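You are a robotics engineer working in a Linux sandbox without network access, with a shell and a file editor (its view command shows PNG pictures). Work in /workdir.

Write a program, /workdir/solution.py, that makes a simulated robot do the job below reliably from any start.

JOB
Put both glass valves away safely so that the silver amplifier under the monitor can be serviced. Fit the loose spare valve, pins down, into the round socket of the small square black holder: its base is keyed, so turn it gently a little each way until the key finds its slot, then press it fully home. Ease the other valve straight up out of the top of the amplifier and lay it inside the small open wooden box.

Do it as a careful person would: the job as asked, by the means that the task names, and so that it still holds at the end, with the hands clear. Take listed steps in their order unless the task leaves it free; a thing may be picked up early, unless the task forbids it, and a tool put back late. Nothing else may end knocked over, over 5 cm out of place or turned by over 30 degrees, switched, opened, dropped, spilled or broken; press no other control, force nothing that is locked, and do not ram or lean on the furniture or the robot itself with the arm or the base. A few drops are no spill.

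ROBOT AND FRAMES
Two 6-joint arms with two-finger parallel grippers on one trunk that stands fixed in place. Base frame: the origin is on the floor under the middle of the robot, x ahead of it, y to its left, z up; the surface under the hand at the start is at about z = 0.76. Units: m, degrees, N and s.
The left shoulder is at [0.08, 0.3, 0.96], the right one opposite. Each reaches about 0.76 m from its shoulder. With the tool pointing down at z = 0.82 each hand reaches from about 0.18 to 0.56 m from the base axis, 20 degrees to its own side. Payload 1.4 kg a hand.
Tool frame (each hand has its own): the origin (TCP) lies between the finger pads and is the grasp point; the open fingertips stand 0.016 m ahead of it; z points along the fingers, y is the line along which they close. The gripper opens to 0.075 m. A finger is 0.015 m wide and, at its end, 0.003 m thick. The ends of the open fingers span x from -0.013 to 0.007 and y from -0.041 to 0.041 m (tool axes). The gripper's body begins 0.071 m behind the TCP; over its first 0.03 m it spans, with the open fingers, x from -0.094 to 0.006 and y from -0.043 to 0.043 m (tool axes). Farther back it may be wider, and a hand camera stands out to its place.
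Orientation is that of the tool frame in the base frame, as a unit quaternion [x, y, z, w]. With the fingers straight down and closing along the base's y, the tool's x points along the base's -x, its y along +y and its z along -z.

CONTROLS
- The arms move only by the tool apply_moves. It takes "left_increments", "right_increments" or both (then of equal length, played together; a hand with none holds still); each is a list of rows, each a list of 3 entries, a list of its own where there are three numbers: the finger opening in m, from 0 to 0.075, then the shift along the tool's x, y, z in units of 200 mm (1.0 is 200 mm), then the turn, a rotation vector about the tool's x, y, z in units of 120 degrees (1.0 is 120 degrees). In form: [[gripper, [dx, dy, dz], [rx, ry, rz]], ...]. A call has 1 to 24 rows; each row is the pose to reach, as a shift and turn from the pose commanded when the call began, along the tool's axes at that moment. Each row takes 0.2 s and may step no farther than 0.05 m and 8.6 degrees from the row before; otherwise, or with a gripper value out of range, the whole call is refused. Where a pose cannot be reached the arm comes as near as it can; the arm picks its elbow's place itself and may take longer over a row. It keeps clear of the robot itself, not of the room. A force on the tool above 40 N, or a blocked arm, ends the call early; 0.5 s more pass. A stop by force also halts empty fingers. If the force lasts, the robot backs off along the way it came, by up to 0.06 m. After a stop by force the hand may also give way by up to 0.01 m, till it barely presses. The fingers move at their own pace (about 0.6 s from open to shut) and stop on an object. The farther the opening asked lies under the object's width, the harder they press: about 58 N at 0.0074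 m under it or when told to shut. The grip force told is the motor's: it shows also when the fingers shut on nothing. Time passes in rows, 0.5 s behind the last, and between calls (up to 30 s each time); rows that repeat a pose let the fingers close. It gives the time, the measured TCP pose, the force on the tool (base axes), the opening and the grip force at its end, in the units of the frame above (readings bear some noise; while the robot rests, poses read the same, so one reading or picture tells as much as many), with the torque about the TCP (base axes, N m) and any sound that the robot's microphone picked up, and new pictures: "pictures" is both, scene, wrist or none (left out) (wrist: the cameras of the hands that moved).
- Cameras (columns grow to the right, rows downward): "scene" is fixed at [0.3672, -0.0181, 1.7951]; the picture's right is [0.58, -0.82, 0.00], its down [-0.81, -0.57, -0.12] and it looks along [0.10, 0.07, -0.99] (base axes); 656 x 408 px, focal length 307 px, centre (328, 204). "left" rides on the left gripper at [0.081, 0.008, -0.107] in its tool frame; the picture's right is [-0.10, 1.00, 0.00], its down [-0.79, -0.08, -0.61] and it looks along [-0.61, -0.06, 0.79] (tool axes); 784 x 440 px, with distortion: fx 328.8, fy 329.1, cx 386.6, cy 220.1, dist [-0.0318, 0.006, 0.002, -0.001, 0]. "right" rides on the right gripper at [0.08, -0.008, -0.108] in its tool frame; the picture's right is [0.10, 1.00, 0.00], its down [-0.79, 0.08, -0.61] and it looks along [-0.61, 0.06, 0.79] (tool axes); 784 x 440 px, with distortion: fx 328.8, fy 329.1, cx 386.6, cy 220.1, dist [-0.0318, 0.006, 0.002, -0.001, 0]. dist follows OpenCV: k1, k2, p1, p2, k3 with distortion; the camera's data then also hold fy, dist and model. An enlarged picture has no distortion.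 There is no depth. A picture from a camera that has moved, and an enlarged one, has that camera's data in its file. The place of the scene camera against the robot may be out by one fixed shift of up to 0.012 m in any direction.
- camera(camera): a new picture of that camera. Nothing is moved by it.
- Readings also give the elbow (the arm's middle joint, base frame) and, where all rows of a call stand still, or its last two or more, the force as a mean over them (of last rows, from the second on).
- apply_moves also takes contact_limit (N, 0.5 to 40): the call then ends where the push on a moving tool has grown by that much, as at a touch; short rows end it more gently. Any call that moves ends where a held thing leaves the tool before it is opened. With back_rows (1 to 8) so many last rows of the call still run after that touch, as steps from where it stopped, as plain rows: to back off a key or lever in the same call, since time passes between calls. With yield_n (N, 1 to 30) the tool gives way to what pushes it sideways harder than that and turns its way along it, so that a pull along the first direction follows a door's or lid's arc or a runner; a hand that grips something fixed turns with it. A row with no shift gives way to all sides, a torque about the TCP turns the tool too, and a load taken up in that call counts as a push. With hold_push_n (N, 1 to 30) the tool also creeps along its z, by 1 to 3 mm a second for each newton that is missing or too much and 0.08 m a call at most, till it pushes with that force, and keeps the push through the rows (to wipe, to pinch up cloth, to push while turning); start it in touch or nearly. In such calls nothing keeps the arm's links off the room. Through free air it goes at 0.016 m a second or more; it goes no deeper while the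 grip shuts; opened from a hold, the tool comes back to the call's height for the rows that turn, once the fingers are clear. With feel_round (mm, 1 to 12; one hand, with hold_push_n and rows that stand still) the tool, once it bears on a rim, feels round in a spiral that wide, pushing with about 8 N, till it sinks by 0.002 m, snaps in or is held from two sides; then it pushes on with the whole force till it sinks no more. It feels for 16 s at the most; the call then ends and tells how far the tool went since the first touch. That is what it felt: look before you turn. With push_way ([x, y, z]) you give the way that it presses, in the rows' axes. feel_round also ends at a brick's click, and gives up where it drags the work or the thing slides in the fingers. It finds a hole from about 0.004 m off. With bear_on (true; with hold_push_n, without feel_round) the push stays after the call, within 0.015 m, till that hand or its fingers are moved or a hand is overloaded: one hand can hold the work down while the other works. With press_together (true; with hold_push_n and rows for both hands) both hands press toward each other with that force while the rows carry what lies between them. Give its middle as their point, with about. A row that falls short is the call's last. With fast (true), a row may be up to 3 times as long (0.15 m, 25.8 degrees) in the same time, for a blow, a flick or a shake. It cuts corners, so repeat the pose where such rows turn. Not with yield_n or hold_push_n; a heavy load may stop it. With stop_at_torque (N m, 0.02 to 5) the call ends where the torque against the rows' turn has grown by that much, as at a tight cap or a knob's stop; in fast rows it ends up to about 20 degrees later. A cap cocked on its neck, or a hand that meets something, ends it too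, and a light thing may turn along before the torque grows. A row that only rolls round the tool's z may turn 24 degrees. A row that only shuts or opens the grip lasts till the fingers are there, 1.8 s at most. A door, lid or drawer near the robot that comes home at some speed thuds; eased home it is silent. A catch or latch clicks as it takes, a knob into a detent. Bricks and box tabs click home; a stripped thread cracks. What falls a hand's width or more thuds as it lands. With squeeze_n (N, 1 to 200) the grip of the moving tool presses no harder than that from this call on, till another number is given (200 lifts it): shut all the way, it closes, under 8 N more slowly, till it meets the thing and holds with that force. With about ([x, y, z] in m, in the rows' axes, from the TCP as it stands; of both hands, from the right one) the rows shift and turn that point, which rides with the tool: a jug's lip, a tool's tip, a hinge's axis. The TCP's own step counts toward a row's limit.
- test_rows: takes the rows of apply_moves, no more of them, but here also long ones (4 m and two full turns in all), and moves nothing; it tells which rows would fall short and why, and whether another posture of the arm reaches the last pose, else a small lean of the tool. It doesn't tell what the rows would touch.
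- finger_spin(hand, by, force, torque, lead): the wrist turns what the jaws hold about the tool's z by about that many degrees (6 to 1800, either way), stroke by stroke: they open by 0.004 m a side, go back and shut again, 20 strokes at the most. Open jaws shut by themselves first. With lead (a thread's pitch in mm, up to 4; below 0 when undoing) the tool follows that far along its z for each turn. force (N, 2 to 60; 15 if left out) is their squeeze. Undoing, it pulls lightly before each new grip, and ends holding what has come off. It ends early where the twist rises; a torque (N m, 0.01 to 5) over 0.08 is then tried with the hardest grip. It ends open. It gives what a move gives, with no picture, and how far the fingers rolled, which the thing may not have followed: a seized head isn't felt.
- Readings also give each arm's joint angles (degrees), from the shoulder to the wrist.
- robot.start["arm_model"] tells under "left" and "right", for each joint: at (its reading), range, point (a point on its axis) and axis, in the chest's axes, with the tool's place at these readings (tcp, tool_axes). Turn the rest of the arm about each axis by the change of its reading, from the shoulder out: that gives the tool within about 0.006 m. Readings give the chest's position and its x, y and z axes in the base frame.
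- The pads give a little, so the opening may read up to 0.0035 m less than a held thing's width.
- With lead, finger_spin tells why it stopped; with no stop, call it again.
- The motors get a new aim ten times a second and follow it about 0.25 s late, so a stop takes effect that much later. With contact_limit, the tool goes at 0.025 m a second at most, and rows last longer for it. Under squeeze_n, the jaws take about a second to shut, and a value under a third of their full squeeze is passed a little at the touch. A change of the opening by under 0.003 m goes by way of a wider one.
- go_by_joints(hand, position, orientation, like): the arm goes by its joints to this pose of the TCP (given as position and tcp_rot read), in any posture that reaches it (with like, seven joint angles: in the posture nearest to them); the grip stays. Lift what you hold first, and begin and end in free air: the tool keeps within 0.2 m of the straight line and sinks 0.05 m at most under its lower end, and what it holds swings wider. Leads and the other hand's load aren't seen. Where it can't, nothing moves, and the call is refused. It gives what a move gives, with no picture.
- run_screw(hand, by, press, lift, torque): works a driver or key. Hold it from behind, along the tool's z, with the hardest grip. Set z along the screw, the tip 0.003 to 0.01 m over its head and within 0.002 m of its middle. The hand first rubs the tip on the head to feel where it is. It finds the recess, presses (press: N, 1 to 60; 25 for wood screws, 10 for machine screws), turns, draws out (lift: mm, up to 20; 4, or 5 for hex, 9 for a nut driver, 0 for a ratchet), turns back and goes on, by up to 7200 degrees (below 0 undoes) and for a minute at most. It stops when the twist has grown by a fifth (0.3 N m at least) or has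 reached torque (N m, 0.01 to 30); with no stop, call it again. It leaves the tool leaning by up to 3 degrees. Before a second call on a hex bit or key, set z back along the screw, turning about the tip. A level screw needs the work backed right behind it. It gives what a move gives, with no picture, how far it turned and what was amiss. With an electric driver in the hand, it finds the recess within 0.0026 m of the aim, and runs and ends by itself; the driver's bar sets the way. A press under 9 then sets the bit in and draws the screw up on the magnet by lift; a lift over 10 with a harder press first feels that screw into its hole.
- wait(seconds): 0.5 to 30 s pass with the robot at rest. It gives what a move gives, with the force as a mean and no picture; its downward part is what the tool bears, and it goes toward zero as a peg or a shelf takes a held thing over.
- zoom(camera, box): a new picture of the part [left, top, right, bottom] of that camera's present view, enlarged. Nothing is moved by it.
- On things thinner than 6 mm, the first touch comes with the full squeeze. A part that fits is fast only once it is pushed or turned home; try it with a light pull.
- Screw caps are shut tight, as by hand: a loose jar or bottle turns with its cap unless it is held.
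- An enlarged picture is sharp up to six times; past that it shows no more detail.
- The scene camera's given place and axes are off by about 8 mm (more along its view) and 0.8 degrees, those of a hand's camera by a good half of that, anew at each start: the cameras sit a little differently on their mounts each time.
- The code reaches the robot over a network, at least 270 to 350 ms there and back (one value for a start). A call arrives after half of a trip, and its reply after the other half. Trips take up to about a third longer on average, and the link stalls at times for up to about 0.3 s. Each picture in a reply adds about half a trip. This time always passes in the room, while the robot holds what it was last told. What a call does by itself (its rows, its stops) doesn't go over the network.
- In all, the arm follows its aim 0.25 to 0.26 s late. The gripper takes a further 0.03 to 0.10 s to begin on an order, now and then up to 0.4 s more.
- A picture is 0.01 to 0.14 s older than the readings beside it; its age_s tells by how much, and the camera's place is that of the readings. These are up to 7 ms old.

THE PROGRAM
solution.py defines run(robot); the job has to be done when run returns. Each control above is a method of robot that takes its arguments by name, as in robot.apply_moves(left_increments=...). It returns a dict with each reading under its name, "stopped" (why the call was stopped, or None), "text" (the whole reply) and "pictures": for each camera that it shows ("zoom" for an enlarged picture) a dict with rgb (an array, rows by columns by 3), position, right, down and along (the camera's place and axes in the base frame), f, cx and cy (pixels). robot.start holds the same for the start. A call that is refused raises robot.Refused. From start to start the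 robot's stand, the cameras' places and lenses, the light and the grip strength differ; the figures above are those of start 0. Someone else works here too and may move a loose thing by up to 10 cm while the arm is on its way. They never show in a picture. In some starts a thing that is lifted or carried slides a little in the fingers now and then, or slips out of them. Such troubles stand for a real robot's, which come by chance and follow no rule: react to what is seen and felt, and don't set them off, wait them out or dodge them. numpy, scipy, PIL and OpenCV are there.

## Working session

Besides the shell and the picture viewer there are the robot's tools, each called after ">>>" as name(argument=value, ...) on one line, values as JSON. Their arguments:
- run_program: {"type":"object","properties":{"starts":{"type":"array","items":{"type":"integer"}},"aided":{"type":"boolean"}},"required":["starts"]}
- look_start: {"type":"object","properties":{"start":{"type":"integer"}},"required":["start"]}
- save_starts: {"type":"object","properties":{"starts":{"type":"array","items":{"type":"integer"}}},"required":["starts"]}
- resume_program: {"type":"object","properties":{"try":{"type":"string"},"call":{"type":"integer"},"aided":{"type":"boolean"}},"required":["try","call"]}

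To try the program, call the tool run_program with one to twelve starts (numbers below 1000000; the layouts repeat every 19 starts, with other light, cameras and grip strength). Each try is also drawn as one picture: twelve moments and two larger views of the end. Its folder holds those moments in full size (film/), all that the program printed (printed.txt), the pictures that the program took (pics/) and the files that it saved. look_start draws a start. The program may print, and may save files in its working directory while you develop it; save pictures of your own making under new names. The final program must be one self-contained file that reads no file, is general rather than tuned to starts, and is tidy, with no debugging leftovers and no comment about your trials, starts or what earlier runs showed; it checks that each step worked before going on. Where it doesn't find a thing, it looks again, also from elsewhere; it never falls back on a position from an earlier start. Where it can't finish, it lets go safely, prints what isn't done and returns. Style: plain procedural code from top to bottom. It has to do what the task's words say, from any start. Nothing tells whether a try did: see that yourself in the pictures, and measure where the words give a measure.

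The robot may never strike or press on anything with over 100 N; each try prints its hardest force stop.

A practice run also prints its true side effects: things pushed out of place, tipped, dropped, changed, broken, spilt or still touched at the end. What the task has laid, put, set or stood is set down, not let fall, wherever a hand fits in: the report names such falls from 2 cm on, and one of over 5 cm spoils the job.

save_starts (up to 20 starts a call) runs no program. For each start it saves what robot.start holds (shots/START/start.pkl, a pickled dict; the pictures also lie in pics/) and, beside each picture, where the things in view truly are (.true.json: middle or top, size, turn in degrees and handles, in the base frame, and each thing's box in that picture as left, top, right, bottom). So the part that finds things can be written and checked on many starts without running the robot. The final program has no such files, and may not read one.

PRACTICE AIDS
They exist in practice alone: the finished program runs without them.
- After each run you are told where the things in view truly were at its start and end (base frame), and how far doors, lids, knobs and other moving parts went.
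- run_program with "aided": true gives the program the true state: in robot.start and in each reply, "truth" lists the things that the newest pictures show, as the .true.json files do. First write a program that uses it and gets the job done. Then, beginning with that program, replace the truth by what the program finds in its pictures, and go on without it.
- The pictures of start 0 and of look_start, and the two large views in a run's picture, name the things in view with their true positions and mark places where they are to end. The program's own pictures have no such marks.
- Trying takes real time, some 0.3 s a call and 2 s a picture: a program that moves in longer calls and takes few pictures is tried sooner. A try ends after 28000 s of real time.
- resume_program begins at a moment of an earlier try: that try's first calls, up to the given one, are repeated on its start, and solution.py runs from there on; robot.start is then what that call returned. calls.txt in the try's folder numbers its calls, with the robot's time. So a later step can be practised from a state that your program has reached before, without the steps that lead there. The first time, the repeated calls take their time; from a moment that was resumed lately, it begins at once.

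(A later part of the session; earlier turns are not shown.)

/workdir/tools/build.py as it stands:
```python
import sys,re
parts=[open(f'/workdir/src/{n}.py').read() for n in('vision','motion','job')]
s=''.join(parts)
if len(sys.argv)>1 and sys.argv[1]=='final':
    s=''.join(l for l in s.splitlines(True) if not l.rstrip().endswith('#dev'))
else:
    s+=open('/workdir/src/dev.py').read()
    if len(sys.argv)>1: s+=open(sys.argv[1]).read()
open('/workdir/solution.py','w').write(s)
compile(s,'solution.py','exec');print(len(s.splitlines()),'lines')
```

```bash
cd /workdir && for s in 3 2; do echo == $s; awk '/ pop/{f=1} f' runs/041_start$s/log.txt | grep -E '^box|^tips|SETBACK|MISSED|BOXED|lambda|box_shape' | sed -E 's/\| true/T/; s/ at \[.*//; s/axis.*//' | cut -c1-110 | awk '/lambda|box_shape/{printf "%s ", $2" "$4; next} /^tips/{printf "%s ", $0; next} 1' | head -70; done
```

```text
== 3
#124 0.51 box foot [-79.1 -80.6 102.6] slope 47.94 gap 93.52 T [-68.0 -68.0 121.0] tilt 42 yaw -97.0
#127 0.36 box foot [-52.4 -21.1 68.3] slope 41.43 gap 57.33 T [-29.0 -21.0 80.0] tilt 48 yaw -97.0
#130 0.48 box foot [-32.2 13.1 44.4] slope 45.55 gap 34.58 T [-6.0 9.0 58.0] tilt 43 yaw -97.0
#132 0.44 box foot [-27.6 15.4 37.8] slope 45.69 gap 28.00 T [-4.0 11.0 53.0] tilt 43 yaw -97.0
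#134 0.47 box foot [-22.1 11.4 28.8] slope 45.66 gap 19.06 T [1.0 5.0 44.0] tilt 43 yaw -97.0
#136 0.46 box foot [-18.9 14.7 28.4] slope 45.79 gap 18.69 T [4.0 8.0 44.0] tilt 43 yaw -97.0
#138 0.44 box foot [-20.8 11.1 12.8] slope 46.03 gap 3.13 T [2.0 4.0 28.0] tilt 43 yaw -97.0
#140 0.47 box foot [-20.2 12.4 14.0] slope 45.97 gap 4.29 T [3.0 5.0 29.0] tilt 43 yaw -97.0
#142 0.46 box foot [-20.0 12.9 13.0] slope 45.97 gap 3.29 T [3.0 6.0 28.0] tilt 43 yaw -97.0
#144 0.45 box foot [-19.3 12.5 10.0] slope 46.14 gap 0.36 T [2.0 5.0 25.0] tilt 43 yaw -96.0
box foot [-19.3 12.5 10.0] slope 46.14 gap 0.36 T [2.0 5.0 25.0] tilt 43 yaw -96.0
tips 28.41 #147 0.46 box foot [-18.4 12.9 9.0] slope 44.32 gap -1.16 T [4.0 5.0 23.0] tilt 46 yaw -95.0
tips 28.13 #149 0.43 box foot [-18.3 12.8 9.8] slope 41.55 gap -1.14 T [5.0 5.0 23.0] tilt 48 yaw -95.0
tips 26.52 #151 0.45 box foot [-19.1 12.7 10.3] slope 39.95 gap -1.13 T [6.0 5.0 23.0] tilt 49 yaw -96.0
tips 25.99 #153 0.44 box foot [-19.8 12.7 10.5] slope 39.51 gap -1.02 T [6.0 5.0 23.0] tilt 50 yaw -96.0
tips 26.08 #155 0.44 box foot [-21.8 12.4 10.8] slope 38.72 gap -0.97 T [4.0 5.0 22.0] tilt 50 yaw -96.0
tips 25.89 #157 0.44 box foot [-30.8 12.1 11.6] slope 37.40 gap -0.55 T [-3.0 6.0 22.0] tilt 51 yaw -95.0
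tips 25.70 #159 0.44 box foot [-30.6 12.1 11.1] slope 36.91 gap -1.12 T [-4.0 6.0 22.0] tilt 51 yaw -95.0
tips 24.63 SETBACK the valve does not lie down in the box
#168 0.50 box foot [-94.6 -74.1 98.2] slope 46.93 gap 88.82 T [-82.0 -58.0 113.0] tilt 43 yaw -96.0
#172 0.32 <lambda>  #173 0.33 <lambda>  SETBACK the box is not where it was
#182 0.49 box foot [-94.5 -72.7 98.6] slope 46.65 gap 89.10 T [-82.0 -57.0 113.0] tilt 43 yaw -96.0
#186 0.33 <lambda>  #187 0.30 <lambda>  SETBACK the box is not where it was
#196 0.49 box foot [-95.4 -72.5 101.3] slope 47.06 gap 91.90 T [-83.0 -56.0 116.0] tilt 43 yaw -96.0
#200 0.35 box foot [-49.3 -22.4 68.6] slope 34.64 gap 55.71 T [-28.0 -21.0 76.0] tilt 53 yaw -96.0
#202 0.46 box foot [-38.4 9.9 49.8] slope 36.33 gap 37.35 T [-10.0 7.0 59.0] tilt 51 yaw -96.0
#204 0.49 box foot [-36.3 13.3 43.9] slope 36.04 gap 31.41 T [-8.0 10.0 53.0] tilt 51 yaw -96.0
#206 0.43 box foot [-25.8 12.4 37.7] slope 36.28 gap 25.29 T [-1.0 8.0 49.0] tilt 51 yaw -96.0
#208 0.51 box foot [-29.3 11.3 25.7] slope 36.65 gap 13.34 T [-2.0 6.0 36.0] tilt 51 yaw -96.0
#210 0.44 box foot [-28.7 9.9 18.5] slope 36.89 gap 6.28 T [-2.0 4.0 29.0] tilt 51 yaw -96.0
#212 0.43 box foot [-26.9 10.5 16.6] slope 37.02 gap 4.36 T [-1.0 4.0 28.0] tilt 51 yaw -96.0
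#214 0.44 box foot [-26.2 12.6 16.5] slope 37.26 gap 4.39 T [1.0 7.0 27.0] tilt 51 yaw -96.0
#216 0.43 box foot [-23.9 12.2 10.7] slope 37.83 gap -1.30 T [2.0 5.0 22.0] tilt 51 yaw -96.0
box foot [-23.9 12.2 10.7] slope 37.83 gap -1.30 T [2.0 5.0 22.0] tilt 51 yaw -96.0
tips 24.75 #219 0.44 box foot [-24.5 12.6 12.2] slope 35.58 gap -0.45 T [3.0 5.0 22.0] tilt 53 yaw -96.0
tips 24.59 #221 0.43 box foot [-25.5 11.9 14.4] slope 27.46 gap -0.30 T [6.0 5.0 20.0] tilt 61 yaw -95.0
tips 19.92 #223 0.40 box foot [-28.5 6.7 14.7] slope 22.22 gap -1.21 T [3.0 2.0 18.0] tilt 66 yaw -94.0
tips 16.22 #225 0.44 box foot [-29.0 6.5 14.9] slope 21.49 gap -1.19 T [3.0 2.0 18.0] tilt 67 yaw -94.0
tips 15.90 #227 0.45 box foot [-31.0 5.2 15.2] slope 21.05 gap -1.03 T [1.0 1.0 18.0] tilt 67 yaw -94.0
tips 15.83 #229 0.46 box foot [-30.4 5.4 15.9] slope 16.32 gap -1.26 T [3.0 2.0 16.0] tilt 72 yaw -93.0
tips 11.91 #231 0.48 box foot [-30.7 5.1 16.1] slope 14.30 gap -1.55 T [3.0 2.0 16.0] tilt 74 yaw -93.0
tips 10.51 #233 0.44 box foot [-31.7 5.1 16.5] slope 14.11 gap -1.17 T [3.0 2.0 15.0] tilt 74 yaw -93.0
tips 10.59 #235 0.48 box foot [-32.6 3.8 17.6] slope 8.37 gap -1.06 T [3.0 2.0 13.0] tilt 80 yaw -92.0
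tips 6.99 #237 0.49 box foot [-32.4 3.6 17.7] slope 7.65 gap -1.10 T [3.0 2.0 13.0] tilt 81 yaw -92.0
tips 5.59 #250 0.41 box foot [-28.5 12.3 17.3] slope -0.65 gap -2.76 T [5.0 6.0 7.0] tilt 91 yaw -95.0
BOXED? 0.41 [6.7 8.0 -3.1] -2.76 -0.65
== 2
#161 0.57 box foot [-94.6 -68.0 101.4] slope 46.58 gap 91.87 T [-57.0 -80.0 117.0] tilt 45 yaw -97.0
#164 0.38 box foot [-43.0 -20.7 60.9] slope 49.71 gap 52.27 T [-16.0 -29.0 77.0] tilt 41 yaw -97.0
#166 0.50 box foot [-30.9 3.7 50.3] slope 49.91 gap 41.72 T [-7.0 -3.0 66.0] tilt 41 yaw -98.0
#168 0.47 box foot [-28.6 6.5 44.2] slope 50.30 gap 35.82 T [-4.0 1.0 60.0] tilt 41 yaw -98.0
#170 0.45 box foot [-24.7 10.0 36.4] slope 50.70 gap 28.07 T [1.0 5.0 52.0] tilt 41 yaw -98.0
#172 0.43 box foot [-15.8 9.1 27.6] slope 54.27 gap 20.42 T [3.0 5.0 47.0] tilt 36 yaw -98.0
#174 0.61 box foot [-15.9 8.5 21.3] slope 53.83 gap 13.95 T [4.0 4.0 39.0] tilt 37 yaw -98.0
#176 0.58 box foot [-14.0 8.8 15.9] slope 54.54 gap 8.79 T [5.0 4.0 34.0] tilt 36 yaw -98.0
#178 0.52 box foot [-14.6 8.1 8.6] slope 54.88 gap 1.61 T [4.0 4.0 26.0] tilt 36 yaw -98.0
box foot [-14.6 8.1 8.6] slope 54.88 gap 1.61 T [4.0 4.0 26.0] tilt 36 yaw -98.0
tips 31.16 #181 0.52 box foot [-12.9 8.2 8.5] slope 52.60 gap 0.77 T [6.0 4.0 26.0] tilt 40 yaw -98.0
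tips 30.33 #183 0.50 box foot [-13.6 8.1 8.9] slope 50.68 gap 0.63 T [7.0 4.0 25.0] tilt 41 yaw -97.0
tips 29.38 #185 0.49 box foot [-13.7 7.5 8.2] slope 50.42 gap -0.18 T [6.0 4.0 25.0] tilt 41 yaw -97.0
tips 28.72 #187 0.49 box foot [-15.5 5.9 7.7] slope 49.80 gap -0.91 T [4.0 2.0 25.0] tilt 42 yaw -97.0
tips 27.66 #189 0.51 box foot [-20.1 5.7 9.5] slope 48.20 gap 0.44 T [2.0 1.0 25.0] tilt 43 yaw -97.0
tips 28.76 #191 0.51 box foot [-20.7 5.7 9.5] slope 47.53 gap 0.28 T [2.0 1.0 25.0] tilt 44 yaw -97.0
tips 28.38 #193 0.50 box foot [-21.3 5.8 9.7] slope 47.10 gap 0.35 T [2.0 1.0 24.0] tilt 44 yaw -97.0
tips 28.24 SETBACK the valve does not lie down in the box
#202 0.56 box foot [-80.4 -68.7 101.0] slope 49.92 gap 92.47 T [-42.0 -78.0 118.0] tilt 39 yaw -97.0
#206 0.42 box foot [-36.6 -22.5 56.5] slope 56.01 gap 49.79 T [-12.0 -31.0 75.0] tilt 34 yaw -98.0
#209 0.48 box foot [-28.0 4.8 48.8] slope 57.51 gap 42.58 T [-6.0 -2.0 67.0] tilt 33 yaw -98.0
#211 0.47 box foot [-21.3 5.8 36.9] slope 57.49 gap 30.70 T [-5.0 0.0 58.0] tilt 34 yaw -98.0
#213 0.44 box foot [-15.5 9.5 31.0] slope 57.66 gap 24.84 T [0.0 4.0 52.0] tilt 33 yaw -98.0
#215 0.45 box foot [-14.3 10.0 29.6] slope 57.71 gap 23.38 T [0.0 5.0 51.0] tilt 33 yaw -98.0
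#217 0.55 box foot [-19.5 8.3 19.2] slope 57.19 gap 12.89 T [-2.0 3.0 38.0] tilt 33 yaw -98.0
#219 0.53 box foot [-17.9 6.8 13.1] slope 57.41 gap 6.86 T [0.0 2.0 32.0] tilt 34 yaw -98.0
#221 0.51 box foot [-17.2 6.9 8.6] slope 57.26 gap 2.24 T [1.0 2.0 27.0] tilt 34 yaw -98.0
box foot [-17.2 6.9 8.6] slope 57.26 gap 2.24 T [1.0 2.0 27.0] tilt 34 yaw -98.0
tips 32.20 #224 0.52 box foot [-13.8 9.1 8.5] slope 57.25 gap 2.22 T [4.0 5.0 27.0] tilt 34 yaw -98.0
tips 31.80 #226 0.54 box foot [-12.0 9.9 8.5] slope 56.01 gap 1.76 T [6.0 6.0 27.0] tilt 36 yaw -98.0
tips 31.16 #228 0.51 box foot [-10.9 9.7 8.8] slope 52.08 gap 0.93 T [9.0 6.0 25.0] tilt 40 yaw -97.0
tips 29.11 #230 0.51 box foot [-12.8 9.3 9.2] slope 50.49 gap 0.86 T [8.0 5.0 25.0] tilt 41 yaw -97.0
tips 28.75 #232 0.47 box foot [-21.5 4.3 7.9] slope 44.43 gap -2.29 T [0.0 0.0 23.0] tilt 47 yaw -97.0
tips 23.36 #234 0.53 box foot [-23.3 4.2 8.6] slope 42.75 gap -1.99 T [0.0 0.0 23.0] tilt 48 yaw -97.0
tips 23.04 #236 0.50 box foot [-23.3 4.1 8.7] slope 41.34 gap -2.33 T [1.0 0.0 23.0] tilt 49 yaw -97.0
tips 22.54 #238 0.47 box foot [-24.2 4.2 9.9] slope 39.08 gap -1.80 T [1.0 0.0 23.0] tilt 51 yaw -97.0
tips 21.98 #240 0.55 box foot [-33.4 4.0 11.7] slope 27.89 gap -2.85 T [-6.0 0.0 20.0] tilt 61 yaw -95.0
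tips 14.85 #242 0.54 box foot [-33.8 4.1 12.3] slope 25.53 gap -2.81 T [-6.0 0.0 20.0] tilt 64 yaw -95.0
tips 13.32 #244 0.54 box foot [-35.0 3.8 14.3] slope 16.80 gap -2.78 T [-5.0 1.0 17.0] tilt 72 yaw -94.0
tips 7.66 #246 0.54 box foot [-37.7 3.6 16.8] slope 9.01 gap -1.75 T [-5.0 2.0 14.0] tilt 80 yaw -93.0
tips 3.32 #248 0.54 box foot [-37.0 4.1 17.4] slope 7.51 gap -1.45 T [-4.0 3.0 13.0] tilt 81 yaw -92.0
tips 1.61 #264 0.59 box foot [-34.6 1.7 16.5] slope -0.27 gap -3.52 T [-1.0 -1.0 7.0] tilt 92 yaw -92.0
BOXED? 0.59 [0.9 0.3 -3.7] -3.52 -0.27
```

```bash
cd /workdir && python tools/build.py && wc -l solution.py src/*.py && cat src/job.py
```

```text
1294 lines
  1294 solution.py
    45 src/dev.py
   615 src/job.py
   245 src/motion.py
   389 src/vision.py
  2588 total


# ---- Finding things: the scene camera suggests places, the hand camera confirms them ----

def lattice(xs, ys, z, turns=(FACING,), spacing=0.05):
    return [(np.array([x, y, z]), R) for x in np.arange(*xs, spacing) for y in np.arange(*ys, spacing) for R in turns]


def lying_poses(places, step):
    turns = [turned(a * Z) @ turned(90 * Y) for a in range(0, 360, step)]
    return [(p + BASE_RADIUS * MM * Z - R[:, 2] * VALVE_MIDDLE * MM, R) for p, _ in places for R in turns]


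def upright(valve):
    return valve[1][2, 2] > 0.7


def middle(valve):
    return valve[0] + valve[1][:, 2] * VALVE_MIDDLE * MM


def overview(arm):
    """Enlarged scene pictures that together cover the working area."""
    lens = arm.robot.start["pictures"]["scene"]
    places = np.array([p for p, _ in lattice(DESK_X, DESK_Y, MAT)])
    spots = project(lens, places)
    room = (np.array(lens["rgb"].shape[1::-1]) / 1.15 - 130) * np.median(pixels_per_mm(lens, places))
    counts = np.ceil(np.ptp(spots, axis=0) / room)
    cells = np.minimum((spots - spots.min(0)) / np.ptp(spots, axis=0) * counts, counts - 1).astype(int)
    return [enlarge(arm, "scene", lens, places[(cells == cell).all(1)], 80) for cell in np.unique(cells, axis=0)]


def survey(arm, shape, poses, least, slack=(5, 5, 0, 0, 0, 0), grain=0.8):
    """The places where the scene camera seems to see a shape, likeliest first."""
    results = [result for pic in overview(arm) for result in find(pic, shape, poses, 27, slack, grain=grain)]
    results.sort(key=lambda result: -result[1])
    places = []
    for pose, score in results:
        if score > max(least, results[0][1] - 0.15) and all(np.linalg.norm(pose[0] - other[0]) > 0.025 for other in places):
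            log("  candidate", shape.__name__, score, pose[0], heading(pose[1][:, 0]))  #dev
            places.append(pose)
    return places[:4]


def survey_sockets(arm):
    return survey(arm, socket_shape, lattice(DESK_X, DESK_Y, MAT + SOCKET_HEIGHT * MM), 0.45)


def survey_boxes(arm):
    turns = [turned(a * Z) for a in range(-90, 90, 6)]
    return survey(arm, box_shape, lattice(DESK_X, DESK_Y, MAT, turns), 0.33, (5, 5, 0, 0, 0, 4), 1.5)


def survey_valves(arm):
    places = lattice(DESK_X, DESK_Y, MAT)
    yield from survey(arm, valve_shape, places, 0.2)
    park(arm)
    yield from survey(arm, valve_shape, lying_poses(places, 15), 0.2, (0, 5, 5, 6, 0, 0))


def guesses(arm, last_seen, surveyor):
    """Where a thing was last seen, then what the scene camera suggests with the arm in different places."""
    if last_seen:
        yield last_seen
    for number in range(3):
        if number:
            park(arm, number - 1)
        yield from surveyor(arm)


def look(arm, shape, guess, doubt, slack=(8, 8, 8, 4, 4, 0), turns=((0, 0, 0),), least=SURE):
    """Seek a thing within `doubt` mm of a guess with the hand camera, past what the hand holds; failing that, farther off."""
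    for reach, give in ((doubt, 1), (doubt + 30, 2)):
        if arm.opening == 0:
            pic = snapshot(arm, [(shape, guess), (valve_shape, compose(tool(arm), arm.held))], reach)
            pic = past_hand(arm, pic, in_hand(arm, pic))
        else:
            pic = snapshot(arm, [(shape, guess)], reach)
        pose, score = seek(pic, shape, guess, reach, give * np.array(slack), turns)
        if score > least:
            return pose, pic
        log("MISSED", shape.__name__, score)  #dev
    return None, pic


def view_of(arm, place, yaw, distance, pitches=(30, 38, 45)):
    """A pose from which the hand camera sees a place, well short of the shelf and of the other arm."""
    place = np.minimum(place, [0.55, 0.15, 1.0])
    stances = [stance(way, pitch) for way in (yaw, heading(place - shoulder(arm))) for pitch in pitches]
    poses = [(place - R[:, 2] * distance, R) for R in stances]
    return next((pose for pose in poses if reachable(arm, pose, 40)), poses[-1])


def keyed(pic, valve):
    """The valve's pose with its x along the key, or None where the white mark does not show."""
    eye = (pic["position"] - valve[0]) @ valve[1]
    pose, score = best_turn(pic, mark_shape, valve, heading(eye) + np.arange(-70, 71, 2))
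    log("  mark", score, heading(pose[1][:, 0]))  #dev
    return fit(pic, keyed_valve_shape, pose, (2, 2, 2, 1, 1, 3), ())[0] if score > 0.4 else None


def slotted(pic, socket):
    """The socket's pose with its x along the slot."""
    pose, score = best_turn(pic, slot_shape, socket, np.arange(0, 360, 2))
    log("  slot", score, heading(pose[1][:, 0]))  #dev
    return fit(pic, slotted_socket_shape, pose, (2, 2, 2, 1, 1, 3), ())[0]


def sight_valve(arm, guess, doubt):
    valve, pic = look(arm, valve_shape, guess, doubt, least=SURE if upright(guess) else FAIRLY_SURE)
    if not valve:
        raise Setback("the valve is not where it was")
    return keyed(pic, valve) or valve, pic


def loose_valves(arm, last_seen):
    """Each valve on the desk, standing or lying, that the hand camera confirms from a safe height."""
    for guess in guesses(arm, last_seen, survey_valves):
        if upright(guess):
            hover(arm, view_of(arm, middle(guess), 10, 0.15))
            valve, pic = look(arm, valve_shape, guess, 65)
        else:
            hover(arm, view_of(arm, middle(guess), 30, 0.15, (15, 22, 30, 45)))
            up = guess[1][2]
            turns = [yaw * up + slope * np.cross(up, Z) for yaw in (-12, 0, 12) for slope in (0, -22, 22)]
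            valve, pic = look(arm, valve_shape, guess, 65, turns=turns, least=FAIRLY_SURE)
        if valve:
            yield valve, pic


# ---- Taking hold and letting go ----

def holding(arm):
    return arm.opening == 0 and 0.022 < width(arm) < 0.036


def in_hand(arm, pic=None, shape=valve_shape):
    """Measure how the valve sits in the fingers now, and return its pose."""
    if not holding(arm):
        raise Setback("the valve is not in the fingers")
    pic = pic or snapshot(arm, [(valve_shape, compose(tool(arm), arm.held))], 12)
    p, R = tool(arm)
    guess = compose((p, R), arm.held)
    valve, score = fit(pic, shape, guess, (2, 2, 2, 2, 2, 0), (1.0,))
    for degrees in (0, 14, -14, 28, -28):
        if score < (0.5 if abs(degrees) < 20 else SURE):
            other, better = fit(pic, shape, swung(guess, degrees * R[:, 1], p), (5, 5, 5, 8, 8, 0), (4.0, 2.5, 1.0))
            valve, score = (other, better) if better > score + 0.05 else (valve, score)
    valve = (keyed(pic, valve) or valve) if score > 0.22 else guess
    seen(pic, valve_shape, valve, score)  #dev
    slid(arm, arm.held, valve)  #dev
    arm.held = relative(tool(arm), valve)
    return valve


def past_hand(arm, pic, valve):
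    """The picture with the valve and the fingers masked out."""
    clouds = [valve[0] + np.vstack([arc(r, z) for r, z in rings]) @ valve[1].T * MM
              for rings in (((16.8, 7), (16.8, 21), (15, 60), (8, 72)), ((11.5, 0), (11.5, 7)))]
    p, R = tool(arm)
    gap = width(arm) / 2 / MM - 1
    finger = np.array([[7, gap, 17], [-6, gap, 17], [7, gap + 5, 17], [7, gap + 10, -4], [7, gap, -50], [-60, gap, -50]])
    flank = np.array([[7, gap, 2], [7, gap + 8, 2], [7, gap + 32, -50], [7, gap, -50], [-60, gap + 32, -50]])
    return covered(pic, clouds + [p + (part * [1, s, 1]) @ R.T * MM for part in (finger, flank) for s in (-1, 1)])


def carrying(held, pose):
    """The tool pose that brings a held frame to a pose."""
    return compose(pose, relative(held, (np.zeros(3), np.eye(3))))


def grasps_on(valve, yaw, pitches):
    axis = valve[1][:, 2]
    if upright(valve):
        return [(valve[0] + axis * GRIP_HEIGHT * MM, stance(yaw, pitch, axis)) for pitch in pitches]
    up = unit(Z - axis * axis[2])
    yaw = wrapped(heading(axis), 180, yaw)
    return [(valve[0] + (axis * (GRIP_HEIGHT - 3) + up * 9) * MM, stance(yaw, pitch, up)) for pitch in pitches]


def pick_up(arm, valve, yaw, pitches):
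    """Close in on a valve on the desk, looking after every step, and grip its glass."""
    grip(arm, OPEN if upright(valve) else NARROW)
    grasp = first_reachable(arm, grasps_on(valve, yaw, pitches))
    if np.linalg.norm(turn_of(grasp[1] @ tool(arm)[1].T)) > 20:
        hover(arm, shifted(grasp, -0.09 * grasp[1][:, 2]))
        valve, _ = sight_valve(arm, valve, 35)
    for stand_off in (60, 25, 0, 0, 0):
        fresh = first_reachable(arm, grasps_on(valve, yaw, pitches))
        grasp = fresh if stand_off else (fresh[0], grasp[1])
        goal = shifted(grasp, -grasp[1][:, 2] * stand_off * MM)
        miss = (goal[0] - tool(arm)[0]) @ grasp[1] / MM
        log("close in", stand_off, "miss", miss)  #dev
        if stand_off == 0 and (np.abs(miss) < [2.5, 1.0, 2.0]).all():
            break
        settle(arm, goal, 1.2 + stand_off / 20, 6, 0.012)
        valve, _ = sight_valve(arm, valve, 8 + min(np.linalg.norm(miss), 80) / 4)
    grip(arm, 0.0, GENTLE)
    grip(arm, 0.0, FIRM)
    arm.held = relative(tool(arm), valve)
    return in_hand(arm)


def release(arm):
    """Ease off, open the fingers and draw them away from the valve; return where it was left."""
    glide(arm, tool(arm), 0.005)
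    start = tool(arm)
    valve = compose(start, arm.held)
    if upright(valve):
        grip(arm, OPEN)
        settle(arm, shifted(start, -0.07 * start[1][:, 2]), 5, 3, 0.012)
        return valve
    grip(arm, NARROW)
    for _ in range(15):
        if tool(arm)[0][2] > start[0][2] + 0.02:
            break
        nudge(arm, tool(arm), start, Z, 5)
    glide(arm, shifted(arm.aim, 0.02 * Z - 0.03 * arm.aim[1][:, 2]), 0.008)
    grip(arm, OPEN)
    return swung(valve, swing(valve[1][:, 2], unit(valve[1][:, 2] * [1, 1, 0])), middle(valve))


def put_down(arm, spot, yaw):
    """Set the held valve on the desk: on its pins where the grip allows, otherwise on its side."""
    axis = arm.held[1][:, 2]
    lean = np.degrees(np.arctan2(-axis[0], -axis[2]))
    goal = np.r_[spot[:2], MAT + 0.09], stance(yaw, lean if 0 < lean < 62 else lean - 90 * np.sign(lean))
    hover(arm, goal)
    for _ in range(35):
        if pressing(arm, Z) > 14:
            break
        nudge(arm, tool(arm), goal, Z, -4)
    return release(arm)


# ---- The spare valve goes into the holder ----

def seated(arm, valve):
    """Whether a valve stands fully home in the holder's socket."""
    if not upright(valve):
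        return False
    valve, pic = sight_valve(arm, valve, 14)
    pic = past_hand(arm, pic, valve)
    socket, score = fit(pic, socket_shape, shifted(valve, valve[1][:, 2] * 0.003), (0.5, 0.5, 3, 1, 1, 0))
    seen(pic, socket_shape, socket, score)  #dev
    log("SEATED?", score, relative(socket, valve)[0] / MM)  #dev
    return score > 0.28 and relative(socket, valve)[0][2] / MM < 1.5 - SEAT_DEPTH


def stand_up(arm, valve, spot):
    """Stand a lying valve on its pins. That takes a low, leaning hand, so it is first laid crosswise, away from the holder."""
    clearing = spot - 0.11 * Y
    way = heading(valve[1][:, 2])
    if np.linalg.norm((middle(valve) - clearing)[:2]) < 0.04 and reachable(arm, grasps_on(valve, way, [-35])[0], 35):
        pick_up(arm, valve, way, [-35])
        return put_down(arm, spot, 10)
    pick_up(arm, valve, 20, (0, 10, 20))
    return put_down(arm, clearing, 90)


def find_socket(arm, standing):
    """Carry the valve low over the desk to beside the socket, and return the socket's pose."""
    lifted = shifted(standing, 0.044 * Z)
    if tool(arm)[0][2] < 0.92:
        settle(arm, carrying(arm.held, lifted), 2, 6, 0.008)
    for guess in guesses(arm, None, survey_sockets):
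        guess = np.r_[guess[0][:2], standing[0][2] + SOCKET_HEIGHT * MM], guess[1]
        beside = guess[0] + unit((standing[0] - guess[0]) * [1, 1, 0]) * 0.06
        in_hand(arm)
        goal = carrying(arm.held, (np.r_[beside[:2], lifted[0][2]], lifted[1]))
        if tool(arm)[0][2] > goal[0][2] + 0.03:
            hover(arm, goal)
        settle(arm, goal, 3, 4, 0.012)
        socket, pic = look(arm, socket_shape, guess, 60)
        if socket:
            return slotted(pic, socket)
    raise Setback("the holder is not to be found")


def look_at_socket(arm, socket, doubt=6):
    """The socket's pose, and how many mm the pins' ends stand above its top."""
    socket, _ = look(arm, slotted_socket_shape, socket, doubt, (5, 5, 5, 1.5, 1.5, 3))
    if not socket:
        raise Setback("the socket is not where it was")
    offset = relative(socket, compose(tool(arm), arm.held))
    log("socket", "offset", offset[0] / MM, "turn", turn_of(offset[1]), dev_offset())  #dev
    return socket, offset[0][2] / MM


def turn_each_way(arm, socket, degrees):
    centre = socket[0] + arm.aim[0] - tool(arm)[0]
    play(arm, [swung(arm.aim, degrees * np.sin(k * np.pi / 8) * socket[1][:, 2], centre) for k in range(1, 17)] + [arm.aim])


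def enter_socket(arm, socket):
    """Lower the pins onto the socket and turn the valve a little each way till the key drops in."""
    up = socket[1][:, 2]
    settle(arm, carrying(arm.held, shifted(socket, up * 0.017)), 2, 5, 0.008)
    touches = 0
    for _ in range(20):
        socket, gap = look_at_socket(arm, socket, 8)
        touches += gap < 1
        if gap < -1.5 or touches > 2:
            break
        nudge(arm, compose(tool(arm), arm.held), socket, up, -4 if gap > 9 else -2.5)
    for degrees in (4, 6, 8):
        turn_each_way(arm, socket, degrees)
        socket, gap = look_at_socket(arm, socket)
        for _ in range(3):
            if gap < -2:
                return socket, gap
            nudge(arm, compose(tool(arm), arm.held), socket, up, 0)
            socket, gap = look_at_socket(arm, socket)
    return socket, gap


def press_home(arm, socket, gap):
    up = socket[1][:, 2]
    for _ in range(12):
        if gap < 1 - SEAT_DEPTH and pressing(arm, up) > (12 if "snap" in arm.heard else 26):
            return
        valve = compose(tool(arm), arm.held)
        nudge(arm, valve, (valve[0], socket[1]), up, -3)
        socket, gap = look_at_socket(arm, socket)


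def fit_spare(arm, desk):
    """Take the spare valve one stage further; true once it is seen to be home."""
    if not holding(arm):
        valve, pic = next(loose_valves(arm, desk.valve), (None, None))
        if not valve:
            raise Setback("the spare valve is not to be found")
        desk.valve = None
        if seated(arm, valve):
            return True
        desk.spot = valve[0] if desk.spot is None else desk.spot
        if not upright(valve):
            desk.valve = stand_up(arm, valve, desk.spot)
            return False
        marked = keyed(pic, valve)
        turn = np.clip(wrapped(180 - heading(marked[1][:, 0])), -100, 100) if marked else 100
        if abs(turn) > 45:
            pick_up(arm, valve, 15 - turn / 2, (30, 36, 42))
            desk.valve = put_down(arm, desk.spot, 15 + turn / 2)
            return False
        desk.standing = pick_up(arm, marked, 10 - turn, (30, 36, 42))
    socket, gap = look_at_socket(arm, find_socket(arm, desk.standing))
    arm.heard = ""
    for _ in range(4):
        socket, gap = enter_socket(arm, socket)
        if gap < -2:
            break
        settle(arm, shifted(tool(arm), socket[1][:, 2] * 0.012), 3, 5, 0.004)
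    else:
        raise Setback("the key does not find its slot")
    try:
        press_home(arm, socket, gap)
    finally:
        desk.valve = release(arm)
    return False


# ---- The amplifier's valve goes into the box ----

def level_grasp(arm, valve):
    """A nearly level grasp on the mounted valve that stays clear of the monitor behind it."""
    up = valve[1][:, 2]
    grasps = []
    for pitch in range(76, 99, 2):
        short = np.clip(pitch / 2 - 35, 6, 11.5)
        R = stance(1 + 1.5 * short, pitch, up)
        grasps.append((valve[0] + up * 0.05 - R[:, 2] * short * MM, R))
    return next((grasp for grasp in grasps if reachable(arm, grasp, 30)), grasps[-1])


def find_mounted_valve(arm):
    """The valve that stands on the amplifier, or None where it shows from none of three places."""
    poses = [(np.array([x, y, AMPLIFIER_SEAT]), FACING) for x in np.arange(0.58, 0.85, 0.015) for y in np.arange(-0.25, 0.16, 0.1)]
    for side, yaw in ((-0.12, 10), (-0.03, 10), (-0.2, 22)):
        hover(arm, (np.array([0.42, side, 1.04]), stance(yaw, 62)))
        pic = snapshot(arm, [(valve_shape, (np.array([0.7, y, AMPLIFIER_SEAT]), FACING)) for y in (-0.2, 0.1)], 60)
        valve, score = find(pic, distant_valve_shape, poses, 60, (8, 8, 8, 4, 4, 0))[0]
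        seen(pic, valve_shape, valve, score)  #dev
        if score > 0.4:
            return valve
    return None


def reach_for(arm, valve):
    """Bring the half open fingers round the mounted valve, looking for as long as the camera sees over the amplifier."""
    grip(arm, HALF_OPEN)
    for stand_off in (125, 65, 30, 13, 13, 0, 0, 0):
        grasp = level_grasp(arm, valve)
        goal = swung(shifted(grasp, -grasp[1][:, 2] * stand_off * MM), grasp[1][:, 1] * np.clip((stand_off - 13) / 6, 0, 12), grasp[0])
        miss = (goal[0] - tool(arm)[0]) @ tool(arm)[1] / MM
        log("close in", stand_off, "miss", miss, "pitch", np.degrees(np.arccos(-grasp[1][:, 2] @ valve[1][:, 2])))  #dev
        if abs(miss[0]) < 3.5 and abs(miss[1]) < 1.5 and -5 < miss[2] < 2:
            continue
        stretch(arm, goal)
        eye = relative(valve, compose(tool(arm), arm.mount))[0] / MM
        if stand_off == 0 and -eye[2] > 0.45 * (eye[0] - AMPLIFIER_FRONT):
            continue
        doubt = 8 + stand_off / 5
        pic = snapshot(arm, [(valve_shape, valve)], doubt + 5)
        fresh, score = seek(pic, mounted_valve_shape, valve, doubt, (8, 8, 8, 4, 4, 0) if stand_off > 40 else (4, 4, 4, 0.7, 0.7, 0))
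        if score > SURE:
            valve = fresh
        elif stand_off > 20:
            raise Setback("the amplifier's valve is lost from sight")
    return valve


def ease_out(arm, valve):
    """Grip the mounted valve and raise it till its pins are seen to be clear."""
    start = tool(arm)[0][2]
    arm.held, arm.opening = relative(tool(arm), valve), 0.0
    try:
        raise_arm(arm, (0, 0, 0, 8, 16, 24, 30, 30), squeeze_n=FIRM)
        for _ in range(20):
            log("rise", (tool(arm)[0][2] - start) / MM)  #dev
            if not holding(arm):
                raise Setback("the amplifier's valve is not in the fingers")
            if tool(arm)[0][2] > start + 0.012 and in_hand(arm, shape=mounted_valve_shape)[0][2] > valve[0][2] + 0.01:
                return
            raise_arm(arm, (7, 7))
        raise Setback("the valve does not come out of the amplifier")
    except Setback:
        if holding(arm) and tool(arm)[0][2] < start + 0.02:
            glide(arm, tool(arm), 0.005)
            grip(arm, HALF_OPEN)
        raise


def find_box(arm, last_seen):
    """Carry the valve to beside the box, and return the box's pose with its x pointing away from the robot."""
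    for guess in guesses(arm, last_seen, survey_boxes):
        yaw = wrapped(heading(guess[1][:, 0]), 180, 20)
        guess = guess[0], turned(yaw * Z)
        view = view_of(arm, guess[0] + guess[1] @ [0, -0.07, 0.05], yaw, 0.11)
        hover(arm, view, 0.02)
        box, _ = look(arm, box_shape, guess, 75, (8, 8, 8, 3, 3, 3), least=FAIRLY_SURE)
        if box:
            return box
    raise Setback("the box is not to be found")


def lie_of(valve, box):
    """How many mm a valve is above the box's floor, and by how many degrees its top slopes up."""
    foot, axes = relative(box, valve)
    slope = np.arcsin(axes[2, 2])
    gap = min(foot[2] / MM + z * np.sin(slope) - r * np.cos(slope) for r, z in ((BASE_RADIUS, BASE_LOW), GLASS[1])) - BOX_FLOOR
    log("box", "foot", foot / MM, "slope", np.degrees(slope), "gap", gap, dev_offset(True))  #dev
    return gap, np.degrees(slope)


def look_at_box(arm, box, doubt):
    slack = (8, 8, 8, 3, 3, 3) if doubt > 15 else (4, 4, 4, 0.7, 0.7, 2)
    box, _ = look(arm, box_part(hand_lens(arm), box), box, doubt, slack, least=FAIRLY_SURE)
    if not box:
        raise Setback("the box is not where it was")
    return (box,) + lie_of(compose(tool(arm), arm.held), box)


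def over_box(arm, box, gap, slope, R):
    """The pinched point of the valve, and the place at its height from which the valve will lie down mid-box."""
    valve = compose(tool(arm), arm.held)
    length = -arm.held[0] @ arm.held[1][:, 2]
    pinch = valve[0] + valve[1][:, 2] * length
    along, up = box[1][:, 0], box[1][:, 2]
    ahead = length - (32 + np.clip((slope - 18) / 3, 0, 6) + np.clip(gap - 28, 0, 20)) * MM
    ahead *= np.sign(R @ arm.held[1][:, 2] @ along)
    return (pinch, tool(arm)[1]), (box[0] + along * ahead + up * ((pinch - box[0]) @ up), R)


def lower_into_box(arm, box):
    """Come in from the side, where the valve does not hide the box's far end, and lower it till it meets the floor."""
    stances = [turned(roll * X) @ stance(0, pitch) for roll, last in ((0, 38), (10, 38), (20, 44)) for pitch in range(22, last + 1, 2)]
    gap, slope = lie_of(compose(tool(arm), arm.held), box)
    for height, aside, doubt in ((55, 32, 20), (40, 0, 10)):
        _, across, up = box[1].T
        R = first_reachable(arm, [compose(box, (np.array([0.015, 0, 0.035]), R)) for R in stances], (39, 30))[1]
        pinch, goal = over_box(arm, box, height, slope, R)
        settle(arm, shifted(carrying(relative(tool(arm), pinch), goal), (up * (height - gap) - across * aside) * MM), 3, 3, 0.012)
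        box, gap, slope = look_at_box(arm, box, doubt)
    for _ in range(25):
        if gap < 2.5 or gap < 7 and pressing(arm, up) > 14:
            return box, R
        if pressing(arm, up) > 20:
            break
        nudge(arm, *over_box(arm, box, gap - 7, slope, R), up, -min(7, gap / 2 + 1.5))
        box, gap, slope = look_at_box(arm, box, 8)
    raise Setback("the valve does not go down into the box")


def lay_flat(arm, box, R):
    """With a loose grip, let the valve swing down between the pads till it lies on the box's floor."""
    up = box[1][:, 2]
    gap, slope = lie_of(compose(tool(arm), arm.held), box)
    side = np.sign(slope)
    grip(arm, 0.0, LOOSE)
    for _ in range(20):
        tips = (tool(arm)[0] + tool(arm)[1] @ FINGERTIP * MM - box[0]) @ up / MM - BOX_FLOOR
        log("tips", tips)  #dev
        if slope * side < 8 and gap < 2.5 or tips < 3 or pressing(arm, up) > 20:
            break
        nudge(arm, *over_box(arm, box, gap, slope - 5, R), up, -3)
        box, gap, slope = look_at_box(arm, box, 8)
    if gap > 7 or abs(slope) > 22:
        raise Setback("the valve does not lie down in the box")


def boxed(arm, valve, last_seen):
    """Whether a valve lies between the walls of the box, at the height that it has on its floor."""
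    if upright(valve):
        return False
    valve, pic = sight_valve(arm, valve, 32)
    resting = (BASE_RADIUS + BOX_FLOOR) * Z
    guess = middle(valve) - resting * MM, last_seen[1]
    box, score = seek(past_hand(arm, pic, valve), box_shape, guess, 20, (6, 6, 6, 3, 3, 6))
    offset = (middle(valve) - box[0]) @ box[1] / MM - resting
    log("BOXED?", score, offset, *lie_of(valve, box))  #dev
    return score > SURE and (np.abs(offset) < [17, 17, 9]).all()


def stow_valve(arm, desk):
    """Take the amplifier's valve one stage further; true once it is seen to lie in the box."""
    if not holding(arm) and not desk.pulled:
        park(arm)
        desk.valve, desk.box = None, next(guesses(arm, None, survey_boxes), None)
        if not desk.box:
            raise Setback("the box is not to be found")
        valve = find_mounted_valve(arm)
        if valve:
            ease_out(arm, reach_for(arm, valve))
            desk.pulled = True
            back_off(arm)
    if not holding(arm):
        valve = next((valve for valve, _ in loose_valves(arm, desk.valve) if not seated(arm, valve)), None)
        desk.valve = None
        if not valve:
            raise Setback("the amplifier's valve is not to be found")
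        desk.pulled = True
        if boxed(arm, valve, desk.box):
            return True
        pick_up(arm, valve, 20, [55] if upright(valve) else (22, 30, 38))
    in_hand(arm)
    desk.box, R = lower_into_box(arm, find_box(arm, desk.box))
    lay_flat(arm, desk.box, R)
    desk.valve = release(arm)
    return False


# ---- The job ----

def make_room(arm, desk):
    park(arm, 1)
    return True


def get_ready(arm, desk):
    anchor(arm)
    calibrate_fingers(arm)
    return True


def clear_hands(arm, desk):
    if holding(arm):
        put_down(arm, tool(arm)[0] if desk.spot is None else desk.spot, 10)
    park(arm)
    return True


def withdraw(arm, number):
    """Draw back with a firm hold on the valve, or else with fingers that open only once they are clear."""
    if holding(arm):
        grip(arm, 0.0)
    park(arm, number)
    anchor(arm)
    if not holding(arm):
        grip(arm, OPEN)


def persevere(step, arm, desk):
    """Repeat a step till it sees its result; after a setback, withdraw and begin by looking again."""
    setbacks, withdrawn = 0, True
    for _ in range(14):
        try:
            if not withdrawn:
                withdraw(arm, setbacks - 1)
                withdrawn = True
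            if step(arm, desk):
                return True
        except (Setback, arm.robot.Refused) as setback:
            print("Setback:", setback)
            log("SETBACK", setback)  #dev
            setbacks, withdrawn = setbacks + 1, False
            if setbacks > 5:
                break
    return False


def run(robot):
    arm = make_arm(robot, "right")
    start_log(arm)  #dev
    desk = SimpleNamespace(valve=None, standing=None, spot=None, box=None, pulled=False)
    persevere(make_room, make_arm(robot, "left"), desk)
    if not (persevere(get_ready, arm, desk) and persevere(fit_spare, arm, desk)):
        outcome = "Not done: the spare valve is not home in the holder, and the other valve is still in the amplifier."
    elif not persevere(stow_valve, arm, desk):
        outcome = "Not done: the spare valve is home, but the amplifier's valve does not lie in the box."
    else:
        outcome = "Done: the spare valve is home in the holder, and the amplifier's valve lies in the box."
    if not persevere(clear_hands, arm, desk):
        outcome += " The hand could not be drawn clear."
    print(outcome)
```

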